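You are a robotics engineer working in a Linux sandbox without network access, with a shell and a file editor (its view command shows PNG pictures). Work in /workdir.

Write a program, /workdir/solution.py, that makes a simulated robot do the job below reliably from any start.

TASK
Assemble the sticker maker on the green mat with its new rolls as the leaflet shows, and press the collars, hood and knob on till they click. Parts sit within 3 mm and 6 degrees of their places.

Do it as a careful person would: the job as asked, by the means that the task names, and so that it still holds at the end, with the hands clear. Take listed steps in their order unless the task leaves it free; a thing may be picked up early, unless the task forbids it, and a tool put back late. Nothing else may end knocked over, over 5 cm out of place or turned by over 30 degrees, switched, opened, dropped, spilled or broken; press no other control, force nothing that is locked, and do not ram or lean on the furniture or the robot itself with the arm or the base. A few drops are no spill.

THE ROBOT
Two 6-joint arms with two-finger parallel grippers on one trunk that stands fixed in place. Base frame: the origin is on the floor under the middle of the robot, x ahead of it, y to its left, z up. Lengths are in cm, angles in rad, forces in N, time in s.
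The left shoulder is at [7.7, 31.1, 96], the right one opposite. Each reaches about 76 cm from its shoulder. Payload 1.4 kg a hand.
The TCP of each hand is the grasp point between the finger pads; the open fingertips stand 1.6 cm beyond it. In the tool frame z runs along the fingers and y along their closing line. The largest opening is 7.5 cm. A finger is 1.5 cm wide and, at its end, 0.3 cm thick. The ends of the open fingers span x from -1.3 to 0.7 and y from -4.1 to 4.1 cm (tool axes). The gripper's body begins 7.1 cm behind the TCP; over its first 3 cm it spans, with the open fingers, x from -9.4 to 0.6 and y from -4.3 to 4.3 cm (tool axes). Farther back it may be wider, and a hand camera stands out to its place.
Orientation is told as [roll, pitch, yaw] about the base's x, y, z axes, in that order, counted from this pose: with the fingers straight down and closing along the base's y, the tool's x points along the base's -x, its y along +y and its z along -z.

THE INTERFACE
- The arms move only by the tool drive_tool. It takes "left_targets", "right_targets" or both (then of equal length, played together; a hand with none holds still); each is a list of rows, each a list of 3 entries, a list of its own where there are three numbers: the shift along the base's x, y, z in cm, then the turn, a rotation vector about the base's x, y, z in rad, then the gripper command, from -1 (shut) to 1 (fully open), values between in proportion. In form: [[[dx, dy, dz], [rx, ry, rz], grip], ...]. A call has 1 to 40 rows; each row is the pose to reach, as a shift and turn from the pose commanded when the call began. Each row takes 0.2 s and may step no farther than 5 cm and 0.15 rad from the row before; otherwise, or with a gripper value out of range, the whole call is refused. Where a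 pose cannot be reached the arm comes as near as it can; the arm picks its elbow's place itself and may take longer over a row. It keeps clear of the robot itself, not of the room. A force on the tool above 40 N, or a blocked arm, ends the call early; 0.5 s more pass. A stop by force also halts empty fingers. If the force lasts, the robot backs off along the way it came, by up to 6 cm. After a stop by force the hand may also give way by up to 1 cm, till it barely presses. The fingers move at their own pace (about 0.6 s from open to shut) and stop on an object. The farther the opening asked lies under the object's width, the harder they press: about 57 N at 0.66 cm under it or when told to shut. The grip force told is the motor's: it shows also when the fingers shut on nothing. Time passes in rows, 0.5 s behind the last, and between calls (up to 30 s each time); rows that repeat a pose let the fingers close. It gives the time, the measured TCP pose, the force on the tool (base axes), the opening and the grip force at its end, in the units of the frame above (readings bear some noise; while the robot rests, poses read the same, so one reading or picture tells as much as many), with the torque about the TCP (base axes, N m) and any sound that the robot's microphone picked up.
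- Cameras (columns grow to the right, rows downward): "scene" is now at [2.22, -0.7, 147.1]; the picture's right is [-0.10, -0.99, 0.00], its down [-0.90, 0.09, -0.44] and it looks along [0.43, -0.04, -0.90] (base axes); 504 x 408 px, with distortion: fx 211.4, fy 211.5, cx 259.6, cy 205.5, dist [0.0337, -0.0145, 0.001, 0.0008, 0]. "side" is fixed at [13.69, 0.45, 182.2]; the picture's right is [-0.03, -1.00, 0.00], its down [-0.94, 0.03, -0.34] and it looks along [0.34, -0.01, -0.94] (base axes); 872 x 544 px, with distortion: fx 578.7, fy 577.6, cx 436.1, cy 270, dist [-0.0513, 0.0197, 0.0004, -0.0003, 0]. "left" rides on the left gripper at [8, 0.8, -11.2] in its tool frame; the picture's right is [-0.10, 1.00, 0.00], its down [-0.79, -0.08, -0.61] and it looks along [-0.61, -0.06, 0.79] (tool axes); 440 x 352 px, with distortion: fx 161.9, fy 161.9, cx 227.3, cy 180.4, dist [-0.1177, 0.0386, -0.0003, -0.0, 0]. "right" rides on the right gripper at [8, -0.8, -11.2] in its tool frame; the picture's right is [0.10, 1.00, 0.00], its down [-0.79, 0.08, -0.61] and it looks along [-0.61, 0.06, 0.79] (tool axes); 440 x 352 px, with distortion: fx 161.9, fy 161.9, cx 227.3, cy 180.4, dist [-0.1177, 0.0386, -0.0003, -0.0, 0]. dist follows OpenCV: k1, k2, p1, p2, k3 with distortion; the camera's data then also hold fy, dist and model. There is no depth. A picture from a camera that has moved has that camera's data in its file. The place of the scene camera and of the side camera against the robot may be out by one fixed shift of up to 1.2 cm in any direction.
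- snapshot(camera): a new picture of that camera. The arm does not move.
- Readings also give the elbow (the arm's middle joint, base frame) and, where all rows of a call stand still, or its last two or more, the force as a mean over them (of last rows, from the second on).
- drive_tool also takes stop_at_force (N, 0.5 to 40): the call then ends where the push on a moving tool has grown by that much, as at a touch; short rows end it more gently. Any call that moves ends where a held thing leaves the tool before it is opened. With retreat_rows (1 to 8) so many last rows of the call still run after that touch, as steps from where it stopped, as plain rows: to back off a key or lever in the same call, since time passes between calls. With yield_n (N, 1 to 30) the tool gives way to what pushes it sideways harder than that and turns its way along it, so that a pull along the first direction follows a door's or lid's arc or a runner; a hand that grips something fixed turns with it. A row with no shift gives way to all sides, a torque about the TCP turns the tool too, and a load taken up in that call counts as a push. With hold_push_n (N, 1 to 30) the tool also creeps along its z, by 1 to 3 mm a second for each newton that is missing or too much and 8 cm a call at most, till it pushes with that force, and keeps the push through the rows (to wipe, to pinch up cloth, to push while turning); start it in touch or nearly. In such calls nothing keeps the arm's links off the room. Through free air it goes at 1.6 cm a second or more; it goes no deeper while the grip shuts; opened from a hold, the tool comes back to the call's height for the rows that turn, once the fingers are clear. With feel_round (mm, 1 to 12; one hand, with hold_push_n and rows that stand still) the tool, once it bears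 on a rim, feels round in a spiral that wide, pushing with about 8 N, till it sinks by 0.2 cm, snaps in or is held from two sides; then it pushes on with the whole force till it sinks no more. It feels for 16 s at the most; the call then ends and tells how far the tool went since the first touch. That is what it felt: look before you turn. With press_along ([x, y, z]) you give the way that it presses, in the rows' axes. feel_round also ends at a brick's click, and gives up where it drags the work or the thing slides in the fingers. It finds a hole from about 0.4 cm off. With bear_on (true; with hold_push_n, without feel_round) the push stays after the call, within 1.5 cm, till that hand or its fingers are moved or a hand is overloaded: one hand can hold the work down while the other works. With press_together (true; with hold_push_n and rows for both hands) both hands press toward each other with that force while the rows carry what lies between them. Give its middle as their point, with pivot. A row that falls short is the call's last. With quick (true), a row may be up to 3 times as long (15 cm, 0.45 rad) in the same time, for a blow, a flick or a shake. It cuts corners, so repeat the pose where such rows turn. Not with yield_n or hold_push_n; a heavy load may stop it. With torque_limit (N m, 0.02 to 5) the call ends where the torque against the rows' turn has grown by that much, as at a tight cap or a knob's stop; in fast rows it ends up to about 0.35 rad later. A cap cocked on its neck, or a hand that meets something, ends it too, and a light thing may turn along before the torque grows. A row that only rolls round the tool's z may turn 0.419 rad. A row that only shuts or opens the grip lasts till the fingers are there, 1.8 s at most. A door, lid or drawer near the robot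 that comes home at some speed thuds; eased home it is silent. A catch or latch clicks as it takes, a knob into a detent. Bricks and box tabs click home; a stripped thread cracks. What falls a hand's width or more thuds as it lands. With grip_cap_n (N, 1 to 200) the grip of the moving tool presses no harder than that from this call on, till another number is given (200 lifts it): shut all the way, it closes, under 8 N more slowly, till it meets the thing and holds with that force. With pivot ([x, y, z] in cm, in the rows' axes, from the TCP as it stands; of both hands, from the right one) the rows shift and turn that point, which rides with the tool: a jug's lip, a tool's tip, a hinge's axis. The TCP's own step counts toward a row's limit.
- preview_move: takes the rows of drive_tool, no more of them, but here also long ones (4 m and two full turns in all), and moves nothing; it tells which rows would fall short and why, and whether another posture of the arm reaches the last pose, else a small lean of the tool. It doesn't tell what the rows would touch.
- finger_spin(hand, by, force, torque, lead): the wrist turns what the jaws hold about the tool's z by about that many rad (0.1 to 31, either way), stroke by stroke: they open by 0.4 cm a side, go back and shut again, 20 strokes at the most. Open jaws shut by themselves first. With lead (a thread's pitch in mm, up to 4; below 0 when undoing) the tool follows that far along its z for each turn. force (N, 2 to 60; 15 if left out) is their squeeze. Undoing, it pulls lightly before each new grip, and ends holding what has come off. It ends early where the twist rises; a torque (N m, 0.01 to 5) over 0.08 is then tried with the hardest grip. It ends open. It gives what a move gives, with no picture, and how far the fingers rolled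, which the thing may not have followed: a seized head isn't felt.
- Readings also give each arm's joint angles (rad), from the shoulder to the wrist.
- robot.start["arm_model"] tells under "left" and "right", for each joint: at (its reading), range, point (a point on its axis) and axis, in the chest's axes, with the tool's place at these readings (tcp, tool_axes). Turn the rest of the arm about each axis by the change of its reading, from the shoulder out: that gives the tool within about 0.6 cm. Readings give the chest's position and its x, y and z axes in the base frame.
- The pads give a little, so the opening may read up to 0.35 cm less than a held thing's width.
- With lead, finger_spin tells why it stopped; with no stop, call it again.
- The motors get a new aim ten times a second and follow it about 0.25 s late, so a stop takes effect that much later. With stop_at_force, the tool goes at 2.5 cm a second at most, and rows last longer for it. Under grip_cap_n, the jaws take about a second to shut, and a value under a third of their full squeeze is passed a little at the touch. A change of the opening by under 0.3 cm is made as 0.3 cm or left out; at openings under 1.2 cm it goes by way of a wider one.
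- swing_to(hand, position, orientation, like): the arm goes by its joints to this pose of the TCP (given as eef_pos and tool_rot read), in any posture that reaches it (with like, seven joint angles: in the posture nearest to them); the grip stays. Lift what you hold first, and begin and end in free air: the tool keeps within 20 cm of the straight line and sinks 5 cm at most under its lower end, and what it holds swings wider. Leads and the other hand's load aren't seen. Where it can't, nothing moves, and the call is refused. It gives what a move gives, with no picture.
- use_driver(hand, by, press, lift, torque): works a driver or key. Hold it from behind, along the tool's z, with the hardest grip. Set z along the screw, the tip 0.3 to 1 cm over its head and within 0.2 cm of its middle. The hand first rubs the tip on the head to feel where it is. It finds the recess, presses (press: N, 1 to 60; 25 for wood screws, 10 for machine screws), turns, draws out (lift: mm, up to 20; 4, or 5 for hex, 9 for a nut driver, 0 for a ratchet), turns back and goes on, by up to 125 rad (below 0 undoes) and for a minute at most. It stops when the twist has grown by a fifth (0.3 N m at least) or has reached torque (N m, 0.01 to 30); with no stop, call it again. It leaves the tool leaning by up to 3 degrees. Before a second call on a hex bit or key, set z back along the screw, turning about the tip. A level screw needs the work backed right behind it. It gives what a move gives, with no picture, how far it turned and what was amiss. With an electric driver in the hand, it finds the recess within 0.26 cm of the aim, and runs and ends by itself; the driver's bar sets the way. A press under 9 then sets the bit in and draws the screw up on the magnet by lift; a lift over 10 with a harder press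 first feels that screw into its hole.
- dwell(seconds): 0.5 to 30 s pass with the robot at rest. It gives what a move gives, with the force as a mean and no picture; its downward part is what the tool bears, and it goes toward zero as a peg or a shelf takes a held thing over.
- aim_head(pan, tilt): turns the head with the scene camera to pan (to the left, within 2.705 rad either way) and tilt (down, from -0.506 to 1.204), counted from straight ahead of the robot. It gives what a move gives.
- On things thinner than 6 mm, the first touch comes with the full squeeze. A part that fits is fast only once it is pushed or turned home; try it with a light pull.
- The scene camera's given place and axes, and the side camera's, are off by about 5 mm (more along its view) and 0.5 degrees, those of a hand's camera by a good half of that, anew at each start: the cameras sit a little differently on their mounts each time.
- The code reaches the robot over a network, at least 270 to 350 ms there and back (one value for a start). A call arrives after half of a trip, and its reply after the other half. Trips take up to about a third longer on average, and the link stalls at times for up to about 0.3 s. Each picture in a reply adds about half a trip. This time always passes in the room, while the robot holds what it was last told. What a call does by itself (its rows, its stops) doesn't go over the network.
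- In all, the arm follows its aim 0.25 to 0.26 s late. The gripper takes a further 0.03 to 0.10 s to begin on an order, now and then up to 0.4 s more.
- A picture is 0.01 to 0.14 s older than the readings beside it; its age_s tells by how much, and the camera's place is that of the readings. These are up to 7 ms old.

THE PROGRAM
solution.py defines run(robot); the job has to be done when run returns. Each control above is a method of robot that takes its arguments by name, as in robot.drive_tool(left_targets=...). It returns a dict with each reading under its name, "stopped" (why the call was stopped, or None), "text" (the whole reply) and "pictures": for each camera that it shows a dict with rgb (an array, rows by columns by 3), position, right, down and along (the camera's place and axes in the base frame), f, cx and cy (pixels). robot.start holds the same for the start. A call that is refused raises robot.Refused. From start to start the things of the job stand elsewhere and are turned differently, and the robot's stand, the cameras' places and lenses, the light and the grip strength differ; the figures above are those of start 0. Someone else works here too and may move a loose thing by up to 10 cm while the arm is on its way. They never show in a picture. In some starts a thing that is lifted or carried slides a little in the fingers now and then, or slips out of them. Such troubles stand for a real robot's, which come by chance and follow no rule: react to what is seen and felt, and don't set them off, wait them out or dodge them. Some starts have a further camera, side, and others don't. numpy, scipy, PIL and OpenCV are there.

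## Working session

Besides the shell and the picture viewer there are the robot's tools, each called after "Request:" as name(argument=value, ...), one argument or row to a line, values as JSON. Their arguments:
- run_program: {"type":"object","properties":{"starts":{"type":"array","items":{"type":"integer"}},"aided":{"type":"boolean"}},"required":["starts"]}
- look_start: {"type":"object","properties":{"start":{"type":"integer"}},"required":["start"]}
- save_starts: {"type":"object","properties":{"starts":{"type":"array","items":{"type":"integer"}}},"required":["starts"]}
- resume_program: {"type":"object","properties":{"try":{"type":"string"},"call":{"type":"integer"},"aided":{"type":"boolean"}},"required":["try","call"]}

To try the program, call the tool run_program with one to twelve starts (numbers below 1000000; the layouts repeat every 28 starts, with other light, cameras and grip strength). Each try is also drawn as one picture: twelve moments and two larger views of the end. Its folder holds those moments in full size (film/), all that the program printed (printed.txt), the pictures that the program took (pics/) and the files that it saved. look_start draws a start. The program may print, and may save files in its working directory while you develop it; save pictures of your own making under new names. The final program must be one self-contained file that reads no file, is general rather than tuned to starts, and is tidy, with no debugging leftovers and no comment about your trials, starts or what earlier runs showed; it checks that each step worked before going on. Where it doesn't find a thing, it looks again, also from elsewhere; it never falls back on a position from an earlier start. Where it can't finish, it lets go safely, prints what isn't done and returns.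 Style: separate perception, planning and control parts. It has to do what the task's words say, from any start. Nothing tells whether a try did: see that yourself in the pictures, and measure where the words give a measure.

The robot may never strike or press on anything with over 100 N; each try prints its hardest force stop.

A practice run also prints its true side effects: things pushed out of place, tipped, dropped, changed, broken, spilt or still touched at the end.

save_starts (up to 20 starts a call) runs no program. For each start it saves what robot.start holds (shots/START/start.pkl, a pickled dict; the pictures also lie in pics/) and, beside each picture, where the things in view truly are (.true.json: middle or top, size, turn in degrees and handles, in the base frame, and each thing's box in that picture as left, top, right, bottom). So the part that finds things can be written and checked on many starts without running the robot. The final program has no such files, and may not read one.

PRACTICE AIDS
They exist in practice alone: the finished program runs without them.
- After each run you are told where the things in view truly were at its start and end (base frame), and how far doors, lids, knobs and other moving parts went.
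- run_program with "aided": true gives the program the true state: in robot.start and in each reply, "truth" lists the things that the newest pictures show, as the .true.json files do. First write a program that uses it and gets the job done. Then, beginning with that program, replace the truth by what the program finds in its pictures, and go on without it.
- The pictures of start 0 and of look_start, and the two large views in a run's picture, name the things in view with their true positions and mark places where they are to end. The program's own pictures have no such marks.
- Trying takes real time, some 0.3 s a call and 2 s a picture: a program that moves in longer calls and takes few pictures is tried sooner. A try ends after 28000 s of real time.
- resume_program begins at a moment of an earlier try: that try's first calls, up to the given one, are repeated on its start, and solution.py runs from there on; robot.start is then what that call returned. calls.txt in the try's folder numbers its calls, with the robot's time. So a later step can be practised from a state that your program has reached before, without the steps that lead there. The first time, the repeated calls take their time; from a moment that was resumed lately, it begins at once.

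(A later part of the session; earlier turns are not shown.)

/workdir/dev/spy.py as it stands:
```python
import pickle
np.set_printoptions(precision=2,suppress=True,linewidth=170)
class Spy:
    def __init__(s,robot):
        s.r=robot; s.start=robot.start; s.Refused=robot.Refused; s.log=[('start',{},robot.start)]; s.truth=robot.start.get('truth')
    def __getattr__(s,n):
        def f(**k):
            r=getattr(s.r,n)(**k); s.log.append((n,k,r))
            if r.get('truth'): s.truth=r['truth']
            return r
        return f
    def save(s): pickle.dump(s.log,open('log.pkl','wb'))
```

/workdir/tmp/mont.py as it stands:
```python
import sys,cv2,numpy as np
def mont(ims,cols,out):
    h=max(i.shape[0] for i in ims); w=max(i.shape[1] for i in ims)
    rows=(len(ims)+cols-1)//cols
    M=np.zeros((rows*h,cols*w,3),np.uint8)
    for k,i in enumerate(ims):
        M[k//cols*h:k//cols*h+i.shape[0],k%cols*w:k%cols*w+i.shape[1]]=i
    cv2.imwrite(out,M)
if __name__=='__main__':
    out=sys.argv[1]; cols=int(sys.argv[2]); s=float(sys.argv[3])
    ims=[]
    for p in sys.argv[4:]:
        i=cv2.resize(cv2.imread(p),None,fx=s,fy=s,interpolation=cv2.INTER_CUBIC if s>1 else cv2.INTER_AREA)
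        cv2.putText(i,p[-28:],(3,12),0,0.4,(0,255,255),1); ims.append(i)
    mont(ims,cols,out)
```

```bash
cd /workdir; cat src/70_skills.py; cat dev/r_full.py; cat dev/build.py
```

```text
# =============================================================================================
# Control: looking, picking, setting down and fitting
# =============================================================================================

# Viewpoints of the left hand as target x, y and yaw; the right hand's are mirrored.
SURVEYS = ([(-7, 27, 0), (9, 27, 0), (0, 32, 1.2), (0, 14, -1.2), (10, 6, -.4), (-8, 4, -.4), (-2, -2, -1.5)],
           [(-15, 36, .8), (2, 40, .3), (17, 34, .2), (18, 16, -.2), (17, 0, -.5), (2, 12, 0), (-15, 14, -1.2),
            (-15, -2, -1.2)])
PARKED = np.array([24., 47., 98.])
HOVER = .35
PRESS_FORCES = (7, 13, 19, 25, 31)


class Load:
    """A held part: its pose in the tool's frame, and how a fit to the camera's picture first saw it."""

    def __init__(self, part, frame, seen, hold, width):
        self.part, self.frame, self.seen, self.width = part, frame, seen, width
        self.origin, self.hold_width, self.tried = part.frame, hold.width, False

    @property
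    def hold(self):
        return Hold(inverse(self.frame), self.hold_width, 0)


def between_pads(kind, held, hold):
    """The held pose with a round part's axis squared to the pads and centred between them."""
    if kind not in ROUND:
        return held
    gripped = UP * apply(hold.frame, .8 * UP)[2]
    turn = turn_onto(held[:3, 2], unit(held[:3, 2] * [1, 0, 1])) @ held[:3, :3]
    return pose(turn, apply(held, gripped) * [1, 0, 1] - turn @ gripped)


def wiggle(radius, sink, rows=12):
    """Rows that circle out and in again while they bear down a little more."""
    share = (np.arange(rows) + 1) / rows
    reach, angle = radius * np.sqrt(abs(np.sin(np.pi * share))), 1.05 * np.arange(rows)
    return np.c_[reach * np.cos(angle), reach * np.sin(angle), -sink * share, np.zeros((rows, 3))]


class Worker:
    """Works with one hand at a time, while the other waits at its side of the table."""

    def __init__(self, robot):
        self.robot, self.scene = robot, Scene()
        self.arms = [Arm(robot, name) for name in SIDES]
        self.arm = self.load = None

    # ---- Moving about ----

    def balls(self):
        opening = max(self.arm.width, (self.arm.grip + 1) * FULL_OPENING / 2)
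        balls = gripper_balls(round(opening, 1), self.arm.side)
        return np.r_[balls, part_balls(self.load.part.kind, self.load.frame)] if self.load else balls

    def travel(self, goal):
        self.arm.swing(safe_route(self.arm, goal, self.balls(), self.scene.obstacles(), 4. if self.load else 11.))

    def go_above(self, tool, least):
        self.travel(raised(tool, self.balls(), self.scene.obstacles(), least))

    def rise(self, by):
        self.arm.move(shifted(self.arm.pose, by * UP), 2.)

    def park(self):
        if self.arm:
            self.travel(self.arm.model.from_base @ pose(tool_turn(0), PARKED * [1, self.arm.side, 1]))
            self.arm = None

    def use(self, arm):
        if arm is not self.arm:
            self.park()
            self.arm = arm

    # ---- Looking ----

    def look(self):
        """Takes a picture, and checks the held part and the loose ones against it."""
        view = self.arm.look()
        if self.load:
            self.check_load(view)
            view.blocked = view.blocked | silhouette(view, [(self.load.part.shape, self.tool_in(view) @ self.load.frame)])
        if view.on_grid:
            self.scene.add(view)
        return view

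    def tool_in(self, view):
        return view.frame @ inverse(self.arm.mount)

    def check_grip(self):
        if self.load and self.arm.width < self.load.width - min(.4, .6 * self.load.width):
            part, self.load = self.load.part, None
            self.scene.lose(part, self.arm.pose[:3, 3])
            raise Mishap('the %s slipped out of the fingers' % part.kind)

    def check_load(self, view):
        """Follows the held part if it has slid in the fingers."""
        self.check_grip()
        load = self.load
        fit = fit_in_hand(load.part.kind, load.seen.frame, view, self.arm.mount, self.scene.things())
        slide = twist_between(load.seen.frame, fit.frame)
        self.note('inhand', slide, fit, load)
        if fit.support > .6 * load.seen.support and (length(slide[:3]) > .2 or length(slide[3:]) > .05):
            print('The %s has slid in the fingers.' % load.part.kind)
            load.frame, load.seen = fit.frame @ inverse(load.seen.frame) @ load.frame, fit

    def note(self, *facts):
        pass

    def look_at(self, target, yaw, far):
        tool = viewpoint(self.arm, np.asarray(target, float), yaw, far, self.balls(), self.scene.obstacles())
        if tool is not None:
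            self.travel(tool)
            return self.look()

    def survey(self, arm, targets):
        self.use(arm)
        arm.aim_opening(FULL_OPENING)
        views = [self.look_at([x, y * arm.side, 0], yaw * arm.side, 26) for x, y, yaw in targets]
        return [view for view in views if view]

    def look_around(self, point, far):
        """Pictures of a place from three directions, with the nearer hand unless one holds a part."""
        def offset(arm):
            return point[:2] - apply(arm.model.from_base, shoulder(arm.side))[:2]

        if not self.load:
            self.use(min(self.arms, key=lambda arm: length(offset(arm)) - 4 * (arm is self.arm)))
            self.arm.aim_opening(FULL_OPENING)
        bearing = np.arctan2(*offset(self.arm)[::-1])
        for turn in (-.7, 0, .7):
            self.look_at(np.r_[point[:2], 1.], bearing + turn, far)

    def find(self, part):
        """Looks for a lost part where it last was, and then all over the table from ever new places."""
        if part.last_seen is not None:
            self.look_around(part.last_seen, 26)
        searches = [] if self.load else [(arm, targets) for targets in SURVEYS[::-1] for arm in self.arms]
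        while not self.scene.find(part):
            if not searches:
                return False
            self.survey(*searches.pop(0))
        return True

    def inspect(self, part):
        """A closer look at a part that leans or lies."""
        self.look_around(apply(part.frame, middle_of(part.kind)), 17)
        if not self.scene.find(part) and part.frame is not None:
            self.scene.lose(part)

    def refit(self, part, view):
        """Brings a resting part's pose up to date from a close picture; tells how far that moved it."""
        if part.lost:
            raise Mishap('the %s has been moved' % part.kind)
        views, before = [view], part.frame
        if view.on_grid and not is_upright(before):
            earlier = [(v, v.blocked) for v in self.scene.views[part.valid_from:-1]]
            views += [v for v, _ in closest_sights(earlier, before[:3, 3], 3)]
        is_base = part is self.scene.base
        shape = self.scene.assembly() if is_base else part.shape
        others = self.scene.things(part, *[p for p in self.scene.parts if is_base and p.seat is not None])
        fit = refined(shape, before, views, others, (5, 4, 3, 2, 1.5, 1.5))
        self.note('refit', part, twist_between(before, fit.frame), fit, view)
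        if fit.support < (.27 if part.kind == 'hood' else .38):
            self.scene.lose(part)
            raise Mishap('the %s is not where it was' % part.kind)
        part.frame = fit.frame
        return length(fit.frame[:3, 3] - before[:3, 3])

    # ---- Handling ----

    def pick(self, part, leg):
        arm, hold = leg.arm, leg.hold
        self.use(arm)
        spin = inverse(part.frame) @ leg.take
        arm.aim_opening(hold.width + 2 * FINGER_GAP)
        self.go_above(leg.take @ hold.frame, 3.5)
        if self.refit(part, self.look()) > 1:
            raise Mishap('the %s has shifted' % part.kind)
        arm.move(shifted(part.frame @ spin @ hold.frame, 2.5 * UP), 2.)
        self.refit(part, self.look())
        arm.settle(shifted(part.frame @ spin @ hold.frame, 1.2 * UP), .15, 2)
        arm.settle(part.frame @ spin @ hold.frame, .12, 3)
        self.refit(part, self.look())
        left = arm.settle(part.frame @ spin @ hold.frame, .15, 2)
        self.note('grasp', twist_between(arm.pose, part.frame @ spin @ hold.frame))
        if left > .5:
            raise Mishap('the hand does not get to the %s' % part.kind)
        arm.set_opening(0)
        if not max(hold.width - .55, .03) < arm.width < hold.width + .3:
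            self.scene.lose(part)
            raise Mishap('the fingers did not shut on the %s' % part.kind)
        view, others = arm.look(), self.scene.things(part)
        rest = refined(part.shape, part.frame, [view], others + self.scene.furniture[:1]).frame
        held = between_pads(part.kind, inverse(self.tool_in(view)) @ rest @ spin, hold)
        self.note('held', twist_between(inverse(hold.frame), held), twist_between(inverse(self.tool_in(view)) @ rest @ spin, held), arm.width)
        self.load = Load(part, held, fit_in_hand(part.kind, held, view, arm.mount, others), hold, arm.width)
        part.frame, part.held = None, True
        self.rise(2.5)
        self.look()

    def tool_for(self, frame, height=0.):
        """The tool's pose that has the held part by this height above a pose."""
        return shifted(frame, height * UP) @ inverse(self.load.frame)

    def let_go(self):
        width, self.load = self.load.hold_width, None
        self.arm.set_opening(width + 2 * FINGER_GAP)
        self.rise(5.)

    def put_down(self, frame):
        part, arm = self.load.part, self.arm
        self.go_above(self.tool_for(frame), 1.5)
        self.look()
        arm.settle(self.tool_for(frame, .7), .15, 3)
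        self.look()
        arm.settle(self.tool_for(frame, .35), .15, 2)
        arm.move(self.tool_for(frame, -.15), .2)
        rest = arm.pose @ self.load.frame
        axis = UP if tilt_of(frame) < 1 else unit(rest[:3, 2] * [1, 1, 0])
        turn = turn_onto(rest[:3, 2], axis) @ rest[:3, :3] if part.kind in ROUND else frame[:3, :3]
        spot = apply(rest, middle_of(part.kind) * (tilt_of(frame) > 1))[:2]
        self.scene.set_down(part, rested(part.kind, turn[None], spot[None], [])[0])
        self.let_go()
        self.refit(part, self.look())

    def height_over(self, frame):
        return (self.arm.pose @ self.load.frame)[2, 3] - frame[2, 3]

    def lower(self, by):
        rows = max(3, int(by / .6) + 1)
        self.arm.drive(np.outer(np.arange(1, rows + 1) / rows, [0, 0, -by, 0, 0, 0]))

    def thread(self, step, seat):
        """Gets the held part's bore over its pin; the seat is given in the base's frame."""
        arm, base = self.arm, self.scene.base
        for attempt in range(6):
            arm.move(self.tool_for(base.frame @ seat, step.clear + 1.2), 2.)
            if not attempt:
                self.refit(base, self.look())
            arm.settle(self.tool_for(base.frame @ seat, step.clear + HOVER), .06, 4)
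            self.refit(base, self.look())
            arm.settle(self.tool_for(base.frame @ seat, step.clear + HOVER), .06, 3)
            self.note('hover', twist_between(base.frame @ seat, arm.pose @ self.load.frame))
            self.lower(self.height_over(base.frame @ seat) - step.entry + .4)
            self.note('touch', twist_between(base.frame @ seat, arm.pose @ self.load.frame))
            arm.drive(wiggle(.45 + .08 * attempt, .2))
            self.note('wiggled', twist_between(base.frame @ seat, arm.pose @ self.load.frame))
            self.check_grip()
            if self.height_over(base.frame @ seat) < step.entry - .25:
                return
            self.rise(1.2)
        raise Mishap('the %s does not go onto its place' % step.kind)

    def press(self, forces, clicks):
        """Pushes straight down ever harder, until a click if one is due, and eases off."""
        arm, lead = self.arm, np.zeros(6)
        point = (arm.pose @ self.load.frame)[:3, 3]
        for goal in [arm.lead_for(-force * UP, point) for force in forces]:
            arm.drive(np.outer([.33, .66, 1, 1], goal - lead))
            lead = goal
            self.note('press', arm.clicks)
            if arm.clicks > clicks:
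                break
        arm.drive(np.outer([.25, .5, .75, 1], -lead))

    def fit(self, step, seat):
        """Puts the held part on its seat, presses it home and lets go."""
        arm, base, part = self.arm, self.scene.base, self.load.part
        self.go_above(self.tool_for(base.frame @ seat), step.clear + 1.5)
        clicks = arm.clicks
        if self.refit(base, self.look()) > 1:
            raise Mishap('the base has shifted')
        self.load.tried = True
        self.thread(step, seat)
        for attempt in range(3):
            self.lower(max(self.height_over(base.frame @ seat), 0) * (attempt == 0) + .1)
            if attempt:
                arm.drive(wiggle(.3, .1))
            self.press(PRESS_FORCES if step.clicks else [4 + 3 * attempt], clicks)
            self.look()
            self.note('pressed', twist_between(base.frame @ seat, arm.pose @ self.load.frame))
            if arm.clicks > clicks if step.clicks else self.height_over(base.frame @ seat) < .2:
                break
        else:
            raise Mishap('the %s does not go home' % step.kind)
        part.seat, part.held = step.seat, False
        self.let_go()
        self.check_seated(part, self.look())

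    def check_seated(self, part, view):
        seat = self.scene.frame_of(part)
        others = [thing for thing in self.scene.things(part) if thing[0] is not SHAPES['hood']]
        fit = fit_edges(part.shape, seat, [view], [.07, .07, .5, .02, .02, .02], others, (5, 4, 3, 2, 1.5, 1.5))
        self.note('seated', part, twist_between(seat, fit.frame), fit, view)
        if fit.support < .25 or fit.frame[2, 3] - seat[2, 3] > .3:
            self.scene.lose(part)
            raise Mishap('the %s does not sit in its place' % part.kind)

    def set_aside(self):
        """Puts the held part down on a free spot of the mat."""
        part, here = self.load.part, self.arm.pose @ self.load.frame
        frames, costs = relay_poses(self.scene, part, here[:3, 3], False)
        choices = [lookalikes(part.kind, frame) for frame in [self.load.origin, *frames]]
        costs = np.repeat([3., *costs], [len(choice) for choice in choices])
        frame = plan_held(self.scene, part, np.concatenate(choices), self.arm, self.load.hold, costs)
        self.put_down(here if frame is None else frame)

    def recover(self):
        """Gets the hand clear after a mishap, with the part still in it if it has not slipped out."""
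        for _ in range(3):
            try:
                self.check_grip()
                if not self.load and self.arm.grip < -.99:
                    self.arm.set_opening(max(self.arm.width, 1.) + 2 * FINGER_GAP)
                self.arm.move(raised(self.arm.pose, self.balls(), self.scene.obstacles(), 1.), 2.)
                return
            except Mishap as mishap:
                print('Note: %s.' % mishap)


# =============================================================================================
# Control: the job
# =============================================================================================

class Assembler(Worker):

    def find_table(self):
        """Parks the hands, finds the mat and surveys what lies on and around it."""
        for arm in self.arms:
            arm.swing([pose(tool_turn(0), PARKED * [1, arm.side, 1])])
        for aim in (None, (0, 1.1), (.3, 1.), (-.3, 1.)):
            if aim:
                self.robot.aim_head(pan=aim[0], tilt=aim[1])
            mat, greenness = find_mat(View(self.robot.snapshot(camera='scene')['pictures']['scene']))
            if greenness > .35:
                break
        else:
            raise Mishap('the green mat is not to be seen')
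        for arm in self.arms:
            arm.model = ArmModel(arm.side, mat)
        for arm in self.arms:
            views = self.survey(arm, SURVEYS[0])
            mount = fit_mount(arm.told_mount, views, arm.width)[0]
            arm.mount = mount
        leaflet = find_leaflet(self.scene.views)
        self.scene.furniture += [leaflet] if leaflet else []
        for part in self.scene.parts:
            self.scene.find(part)

    def find_lost(self):
        for part in self.scene.parts:
            if part.lost and not self.find(part):
                raise Mishap('the %s is not to be found' % part.kind)

    def seat_base(self):
        """Moves the base if it overhangs the mat or lies too far off to work on."""
        goals, costs = base_goals(self.scene, self.arms)
        leg = plan_leg(self.scene, self.scene.base, goals, self.arms, costs) if len(goals) else None
        if leg:
            self.note('leg', self.scene.base, leg)
            self.pick(self.scene.base, leg)
            self.put_down(leg.put)
        return True

    def advance(self, step):
        """One carry toward a step; tells whether that has done it."""
        scene = self.scene
        if self.load:
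            goals = lookalikes(step.kind, scene.base.frame @ step.seat)
            put = None if self.load.tried else plan_held(scene, self.load.part, goals, self.arm, self.load.hold)
            if put is None:
                self.set_aside()
                return False
        else:
            parts = [part for part in scene.parts if part.kind == step.kind and part.seat is None]
            goals = lookalikes(step.kind, scene.base.frame @ step.seat)
            legs = [(plan_leg(scene, part, goals, self.arms), part) for part in parts]
            if not any(leg for leg, _ in legs):
                raise Mishap('there is no way to take the %s to its place' % step.kind)
            leg, part = min([pair for pair in legs if pair[0]], key=lambda pair: pair[0].cost)
            if not is_upright(part.frame) and part.inspected != part.valid_from:
                part.inspected = part.valid_from
                self.inspect(part)
                return False
            self.note('leg', part, leg)
            seat = inverse(scene.base.frame) @ leg.put
            self.pick(part, leg)
            if not leg.last:
                self.put_down(leg.put)
                return False
            if scene.base.lost:
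                raise Mishap('the base has been moved')
            put = scene.base.frame @ seat
        self.fit(step, inverse(scene.base.frame) @ put)
        return True

    def persist(self, action, *arguments):
        """Repeats an action until it is done, getting over mishaps."""
        for _ in range(12):
            try:
                self.find_lost()
                if action(*arguments):
                    return True
            except Mishap as mishap:
                print('Note: %s.' % mishap)
                self.recover()
        return False

    def assemble(self):
        self.find_table()
        self.persist(self.seat_base)
        for number, step in enumerate(STEPS):
            if not self.persist(self.advance, step):
                return STEPS[number:]
        return []
import time as _time, traceback, io, builtins
KIND={'sticker maker base':'base','adhesive roll':'adhesive roll','pinch roller':'roller','backing paper roll':'backing roll','take-up spool':'spool','exit guide':'guide','retaining collar':'collar','clear hood':'hood','winding knob':'knob'}
LOG=open('log.txt','w',buffering=1); _print=builtins.print; SPY=[None]
def log(*a): _print('%4d'%(len(SPY[0].log)-1),*a,file=LOG)
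def print(*a): log('!!',*a); _print(len(SPY[0].log)-1,*a)
def mm(t): return '[%s | %s]'%(' '.join('%.1f'%x for x in t[:3]*10),' '.join('%.1f'%x for x in np.degrees(t[3:])))
def desc(T): return 'y%.0f p%.0f'%(np.degrees(np.arctan2(-T[0,1],T[1,1])),np.degrees(np.arcsin(-T[2,0])))
class Dev(Assembler):
    def note(s,tag,*f):
        if tag=='inhand': log('   inhand',mm(f[0]),'%.2f/%.2f'%(f[1].support,f[2].seen.support),'n%d'%f[1].count,'w%.2f'%s.arm.width)
        elif tag in('refit','seated'): log('  ',tag,f[0].kind,mm(f[1]),'%.2f n%d'%(f[2].support,f[2].count),'' if f[3].on_grid else 'OFFGRID')
        elif tag=='leg': l=f[1]; log('LEG',f[0].kind,l.arm.name,'c%.1f w%.1f'%(l.cost,l.hold.width),'take',desc(l.take@l.hold.frame),l.take[:2,3],'t%.0f'%np.degrees(tilt_of(l.take)),'put',desc(l.put@l.hold.frame),l.put[:2,3],'t%.0f'%np.degrees(tilt_of(l.put)),'' if l.last else 'relay')
        elif tag=='press': r=SPY[0].log[-1][2]; log('   press',f[0],r[s.arm.name+'_wrist_force'])
        else: log('  ',tag,*[mm(x) if np.shape(x)==(6,) else x for x in f])
    def look(s):
        v=Assembler.look(s); VIEWS.append(dict(v.__dict__,rgb=None,labels=None,blocked=np.packbits(v.blocked),call=len(SPY[0].log)-1,arm=s.arm.name,mount=s.arm.mount,load=s.load and (s.load.part.kind,s.load.frame,s.load.seen.frame),things=[(p.kind,s.scene.frame_of(p)) for p in s.scene.parts])); return v
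VIEWS=[]
def run(robot):
    SPY[0]=robot=Spy(robot); t0=_time.process_time(); a=Dev(robot)
    try:
        left=a.assemble(); print('LEFT',[st.kind for st in left])
        if a.load: a.set_aside()
        a.park()
    except Exception: print(traceback.format_exc()[-900:])
    finally:
        log('cpu %.0f'%(_time.process_time()-t0))
        for n,k,r in robot.log:
            if n=='drive_tool' and 'reach' in r['text']: log('short',[l for l in r['text'].split('\n') if 'reach' in l])
        robot.save(); pickle.dump((inverse(a.arms[0].model.from_base),VIEWS),open('views.pkl','wb'))
import glob,sys,os
def text(upto=None):
    return ''.join(open(f).read() for f in sorted(glob.glob('/workdir/src/[0-9]*.py')))
if __name__=='__main__':
    t=text(); open('/workdir/dev/lib.py','w').write(t)
    if len(sys.argv)>1 and sys.argv[1]=='final': open('/workdir/solution.py','w').write(t.rstrip()+'\n')
    elif len(sys.argv)>1: open('/workdir/solution.py','w').write(t+'\n'+open('/workdir/dev/spy.py').read()+'\n'+open(sys.argv[1]).read())
    print(len(t.split('\n')),'lines')
```

```bash
cd /workdir; cat dev/spy.py; cat dev/tools.py; cat dev/t17.py; cat dev/truth.py | head -60
```

```text
import pickle
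np.set_printoptions(precision=2,suppress=True,linewidth=170)
class Spy:
    def __init__(s,robot):
        s.r=robot; s.start=robot.start; s.Refused=robot.Refused; s.log=[('start',{},robot.start)]; s.truth=robot.start.get('truth')
    def __getattr__(s,n):
        def f(**k):
            r=getattr(s.r,n)(**k); s.log.append((n,k,r))
            if r.get('truth'): s.truth=r['truth']
            return r
        return f
    def save(s): pickle.dump(s.log,open('log.pkl','wb'))
import pickle,glob,sys,os,time
sys.path.insert(0,'/workdir/tmp'); sys.path.insert(0,'/workdir/dev')
from lib import *
from mont import mont
np.set_printoptions(precision=2,suppress=True,linewidth=170)
KIND={'sticker maker base':'base','adhesive roll':'adhesive roll','pinch roller':'roller','backing paper roll':'backing roll','take-up spool':'spool','exit guide':'guide','retaining collar':'collar','clear hood':'hood','winding knob':'knob'}
def mkview(d):
    v=View.__new__(View); v.__dict__.update(d); return v
def load(run):
    mat,V=pickle.load(open(f'/workdir/runs/{run}/views.pkl','rb')); log=pickle.load(open(f'/workdir/runs/{run}/log.pkl','rb'))
    return mat,[mkview(d) for d in V],log
def alltruth(log):
    out=[]
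    for n,k,r in log[::-1]:
        for t in r.get('truth') or []:
            if not any(o['name']==t['name'] and (length(np.array(o['centre'])-t['centre'])<1 or KIND.get(t['name']) not in('roller','collar')) for o in out): out.append(t)
    return out
def draw(v,things,ctr,s=5,half=45,step=.12,col=(255,255,0)):
    c=np.round(v.project(np.array(ctr,float))).astype(int)-half
    im=cv2.warpAffine(np.ascontiguousarray(v.rgb[...,::-1]),np.array([[s,0,-c[0]*s],[0,s,-c[1]*s]],float),(2*half*s,2*half*s),flags=cv2.INTER_CUBIC)
    for shape,M in things:
        eye=apply(inverse(M),v.eye); P,_=edge_points(shape,eye,step); P=P[~hides(shape,P,eye)]
        for p in (v.project(apply(M,P))-c)*s:
            if abs(p).max()<5000: cv2.circle(im,tuple(np.round(p).astype(int)),0,col,1)
    return im
RUNS=['010_start1','010_start9']+['011_start%d'%s for s in (0,4,5,12,13,14,15,17,18,20,25,27)]
def truth_mat(log,mat):
    m=[t for t in alltruth(log) if 'board' in t['name']]
    return flat_pose(*m[0]['centre'],np.radians(m[0]['yaw']+90)) if m else flat_pose(55,-2,74.9)
def truth_things(log,mat):
    Mt=truth_mat(log,mat); out=[]
    for t in alltruth(log):
        if t['name'] in KIND: out.append((KIND[t['name']],apply(inverse(Mt),t['centre']),np.radians(t['yaw'])-yaw_of(Mt),t['tilt']))
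    return out
def load2(run):
    mat,V=pickle.load(open(f'/workdir/runs/{run}/views.pkl','rb')); log=pickle.load(open(f'/workdir/runs/{run}/log.pkl','rb')); out={}
    for d in V:
        v=mkview(d); v.rgb=np.ascontiguousarray(log[v.call][2]['pictures'][v.arm]['rgb'],np.uint8); v.blocked=np.unpackbits(v.blocked)[:v.height*v.width].reshape(v.height,v.width)>0; out[v.call]=v
    return mat,out,log
def tr(log,call,name,mat):
    return [(apply(inverse(mat),t['centre']),t['tilt'],t['yaw']) for t in log[call][2].get('truth') or [] if name in t['name']]
def shot(v,ctr,s=5,half=45,kinds=None):
    th=[(SHAPES[k],f) for k,f in v.things if f is not None and (kinds is None or k in kinds)]
    if v.load: th.append((SHAPES[v.load[0]],v.frame@inverse(v.mount)@v.load[1]))
    if ctr is None: ctr=(v.frame@inverse(v.mount))[:3,3]
    im=draw(v,th,ctr,s,half,.25); cv2.putText(im,str(v.call),(4,16),0,.6,(0,255,255),2); return im
from tools import *
from truth import truth
class A: pass
def scene_of(s):
    T=truth(s); g=[t for t in T if t['k']=='guide'][0]; m=[t for t in T if t['k']=='mat']
    mat=flat_pose(*m[0]['centre'],np.radians(m[0]['yaw']+90)) if m else flat_pose(g['centre'][0]+10.5,g['centre'][1]+6,74.9)
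    sc=Scene(); used=[]
    for p in sc.parts:
        t=[t for t in T if KIND.get(t['name'])==p.kind and id(t) not in used][0]; used.append(id(t)); c=apply(inverse(mat),t['centre'])
        R=about(2,np.radians(t['yaw'])-yaw_of(mat))
        if t['tilt']>3:
            k=np.argmax(abs(c[:2])-MAT_HALF); R=rotation(np.radians(t['tilt'])*np.cross(UP,np.eye(3)[k]*np.sign(c[k])))
            p.frame=pose(R,c-R@middle_of(p.kind))
        else: p.frame=pose(R,[c[0],c[1],0])
    sc.furniture.append(([Box(1.,0,1.,21,-1,30)],pose(about(1,.38),(24.5 if s in(4,9) else 22,-8,-.9))))
    arms=[]
    for n,sd in SIDES.items():
        a=A(); a.name=n; a.side=sd; a.model=ArmModel(sd,mat); arms.append(a)
    return sc,arms,mat
def desc(T): 
    z=T[:3,2]; return 'y%4.0f p%3.0f'%(np.degrees(np.arctan2(-T[0,1],T[1,1])),np.degrees(np.arcsin(-T[2,0])))
def one(s):
    sc,arms,mat=scene_of(s); out='%d:'%s; t0=time.time()
    for st in STEPS:
        for it in range(4):
            goals=lookalikes(st.kind,sc.base.frame@st.seat)
            c=[(plan_leg(sc,p,goals,arms),p) for p in sc.parts if p.kind==st.kind and p.seat is None]
            c=[x for x in c if x[0]]
            if not c: out+=' [%s FAIL]'%st.kind; p=[p for p in sc.parts if p.kind==st.kind and p.seat is None][0]; p.seat=st.seat; p.frame=None; break
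            leg,p=min(c,key=lambda x:x[0].cost)
            if V: out+='\n  %-14s %5s c%.1f w%.1f take %s %s put %s %s %s'%(st.kind,leg.arm.name,leg.cost,leg.hold.width,desc(leg.take@leg.hold.frame),leg.take[:2,3],desc(leg.put@leg.hold.frame),leg.put[:2,3],'' if leg.last else 'relay t%.0f'%np.degrees(tilt_of(leg.put)))
            elif it==0: out+=' %s %.0f'%(st.kind[:3],leg.cost)
            if leg.last: p.seat=st.seat; p.frame=None; break
            p.frame=leg.put if tilt_of(leg.put)>1 else flat_pose(*leg.put[:2,3],0,yaw_of(leg.put))
    return out+'  %.0fs'%(time.time()-t0)
V=len(sys.argv)>1
if __name__=='__main__':
    from multiprocessing import Pool
    print({k:len(holds_for(k)) for k in HANDLES})
    for o in Pool(2).imap(one,[int(a) for a in sys.argv[1:]] or range(28)): print(o,flush=True)
import json,glob,numpy as np
SH={'sticker maker base':'base','adhesive roll':'orange','pinch roller':'roller','backing paper roll':'blue','take-up spool':'spool','exit guide':'guide','retaining collar':'collar','clear hood':'hood','winding knob':'knob','green project board':'mat'}
def truth(s):
    out=[]
    for f in sorted(glob.glob(f'/workdir/shots/{s}/pics/*.true.json')):
        for t in json.load(open(f))['things']:
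            if not any(o['name']==t['name'] and o['centre']==t['centre'] for o in out): t['k']=SH.get(t['name'],t['name']); out.append(t)
    return out
if __name__=='__main__':
    for s in range(28):
        T=sorted(truth(s),key=lambda t:t['k'])
        print(s,' '.join('%s(%d,%d%s%s)'%(t['k'][:2] if t['k'] not in('roller','collar') else t['k'][:3],t['centre'][0],t['centre'][1],' y%d'%t['yaw'] if t['k'] in('base','hood') else '',' t%d'%t['tilt'] if t['tilt'] else '') for t in T if t['k']!='guide'))
```

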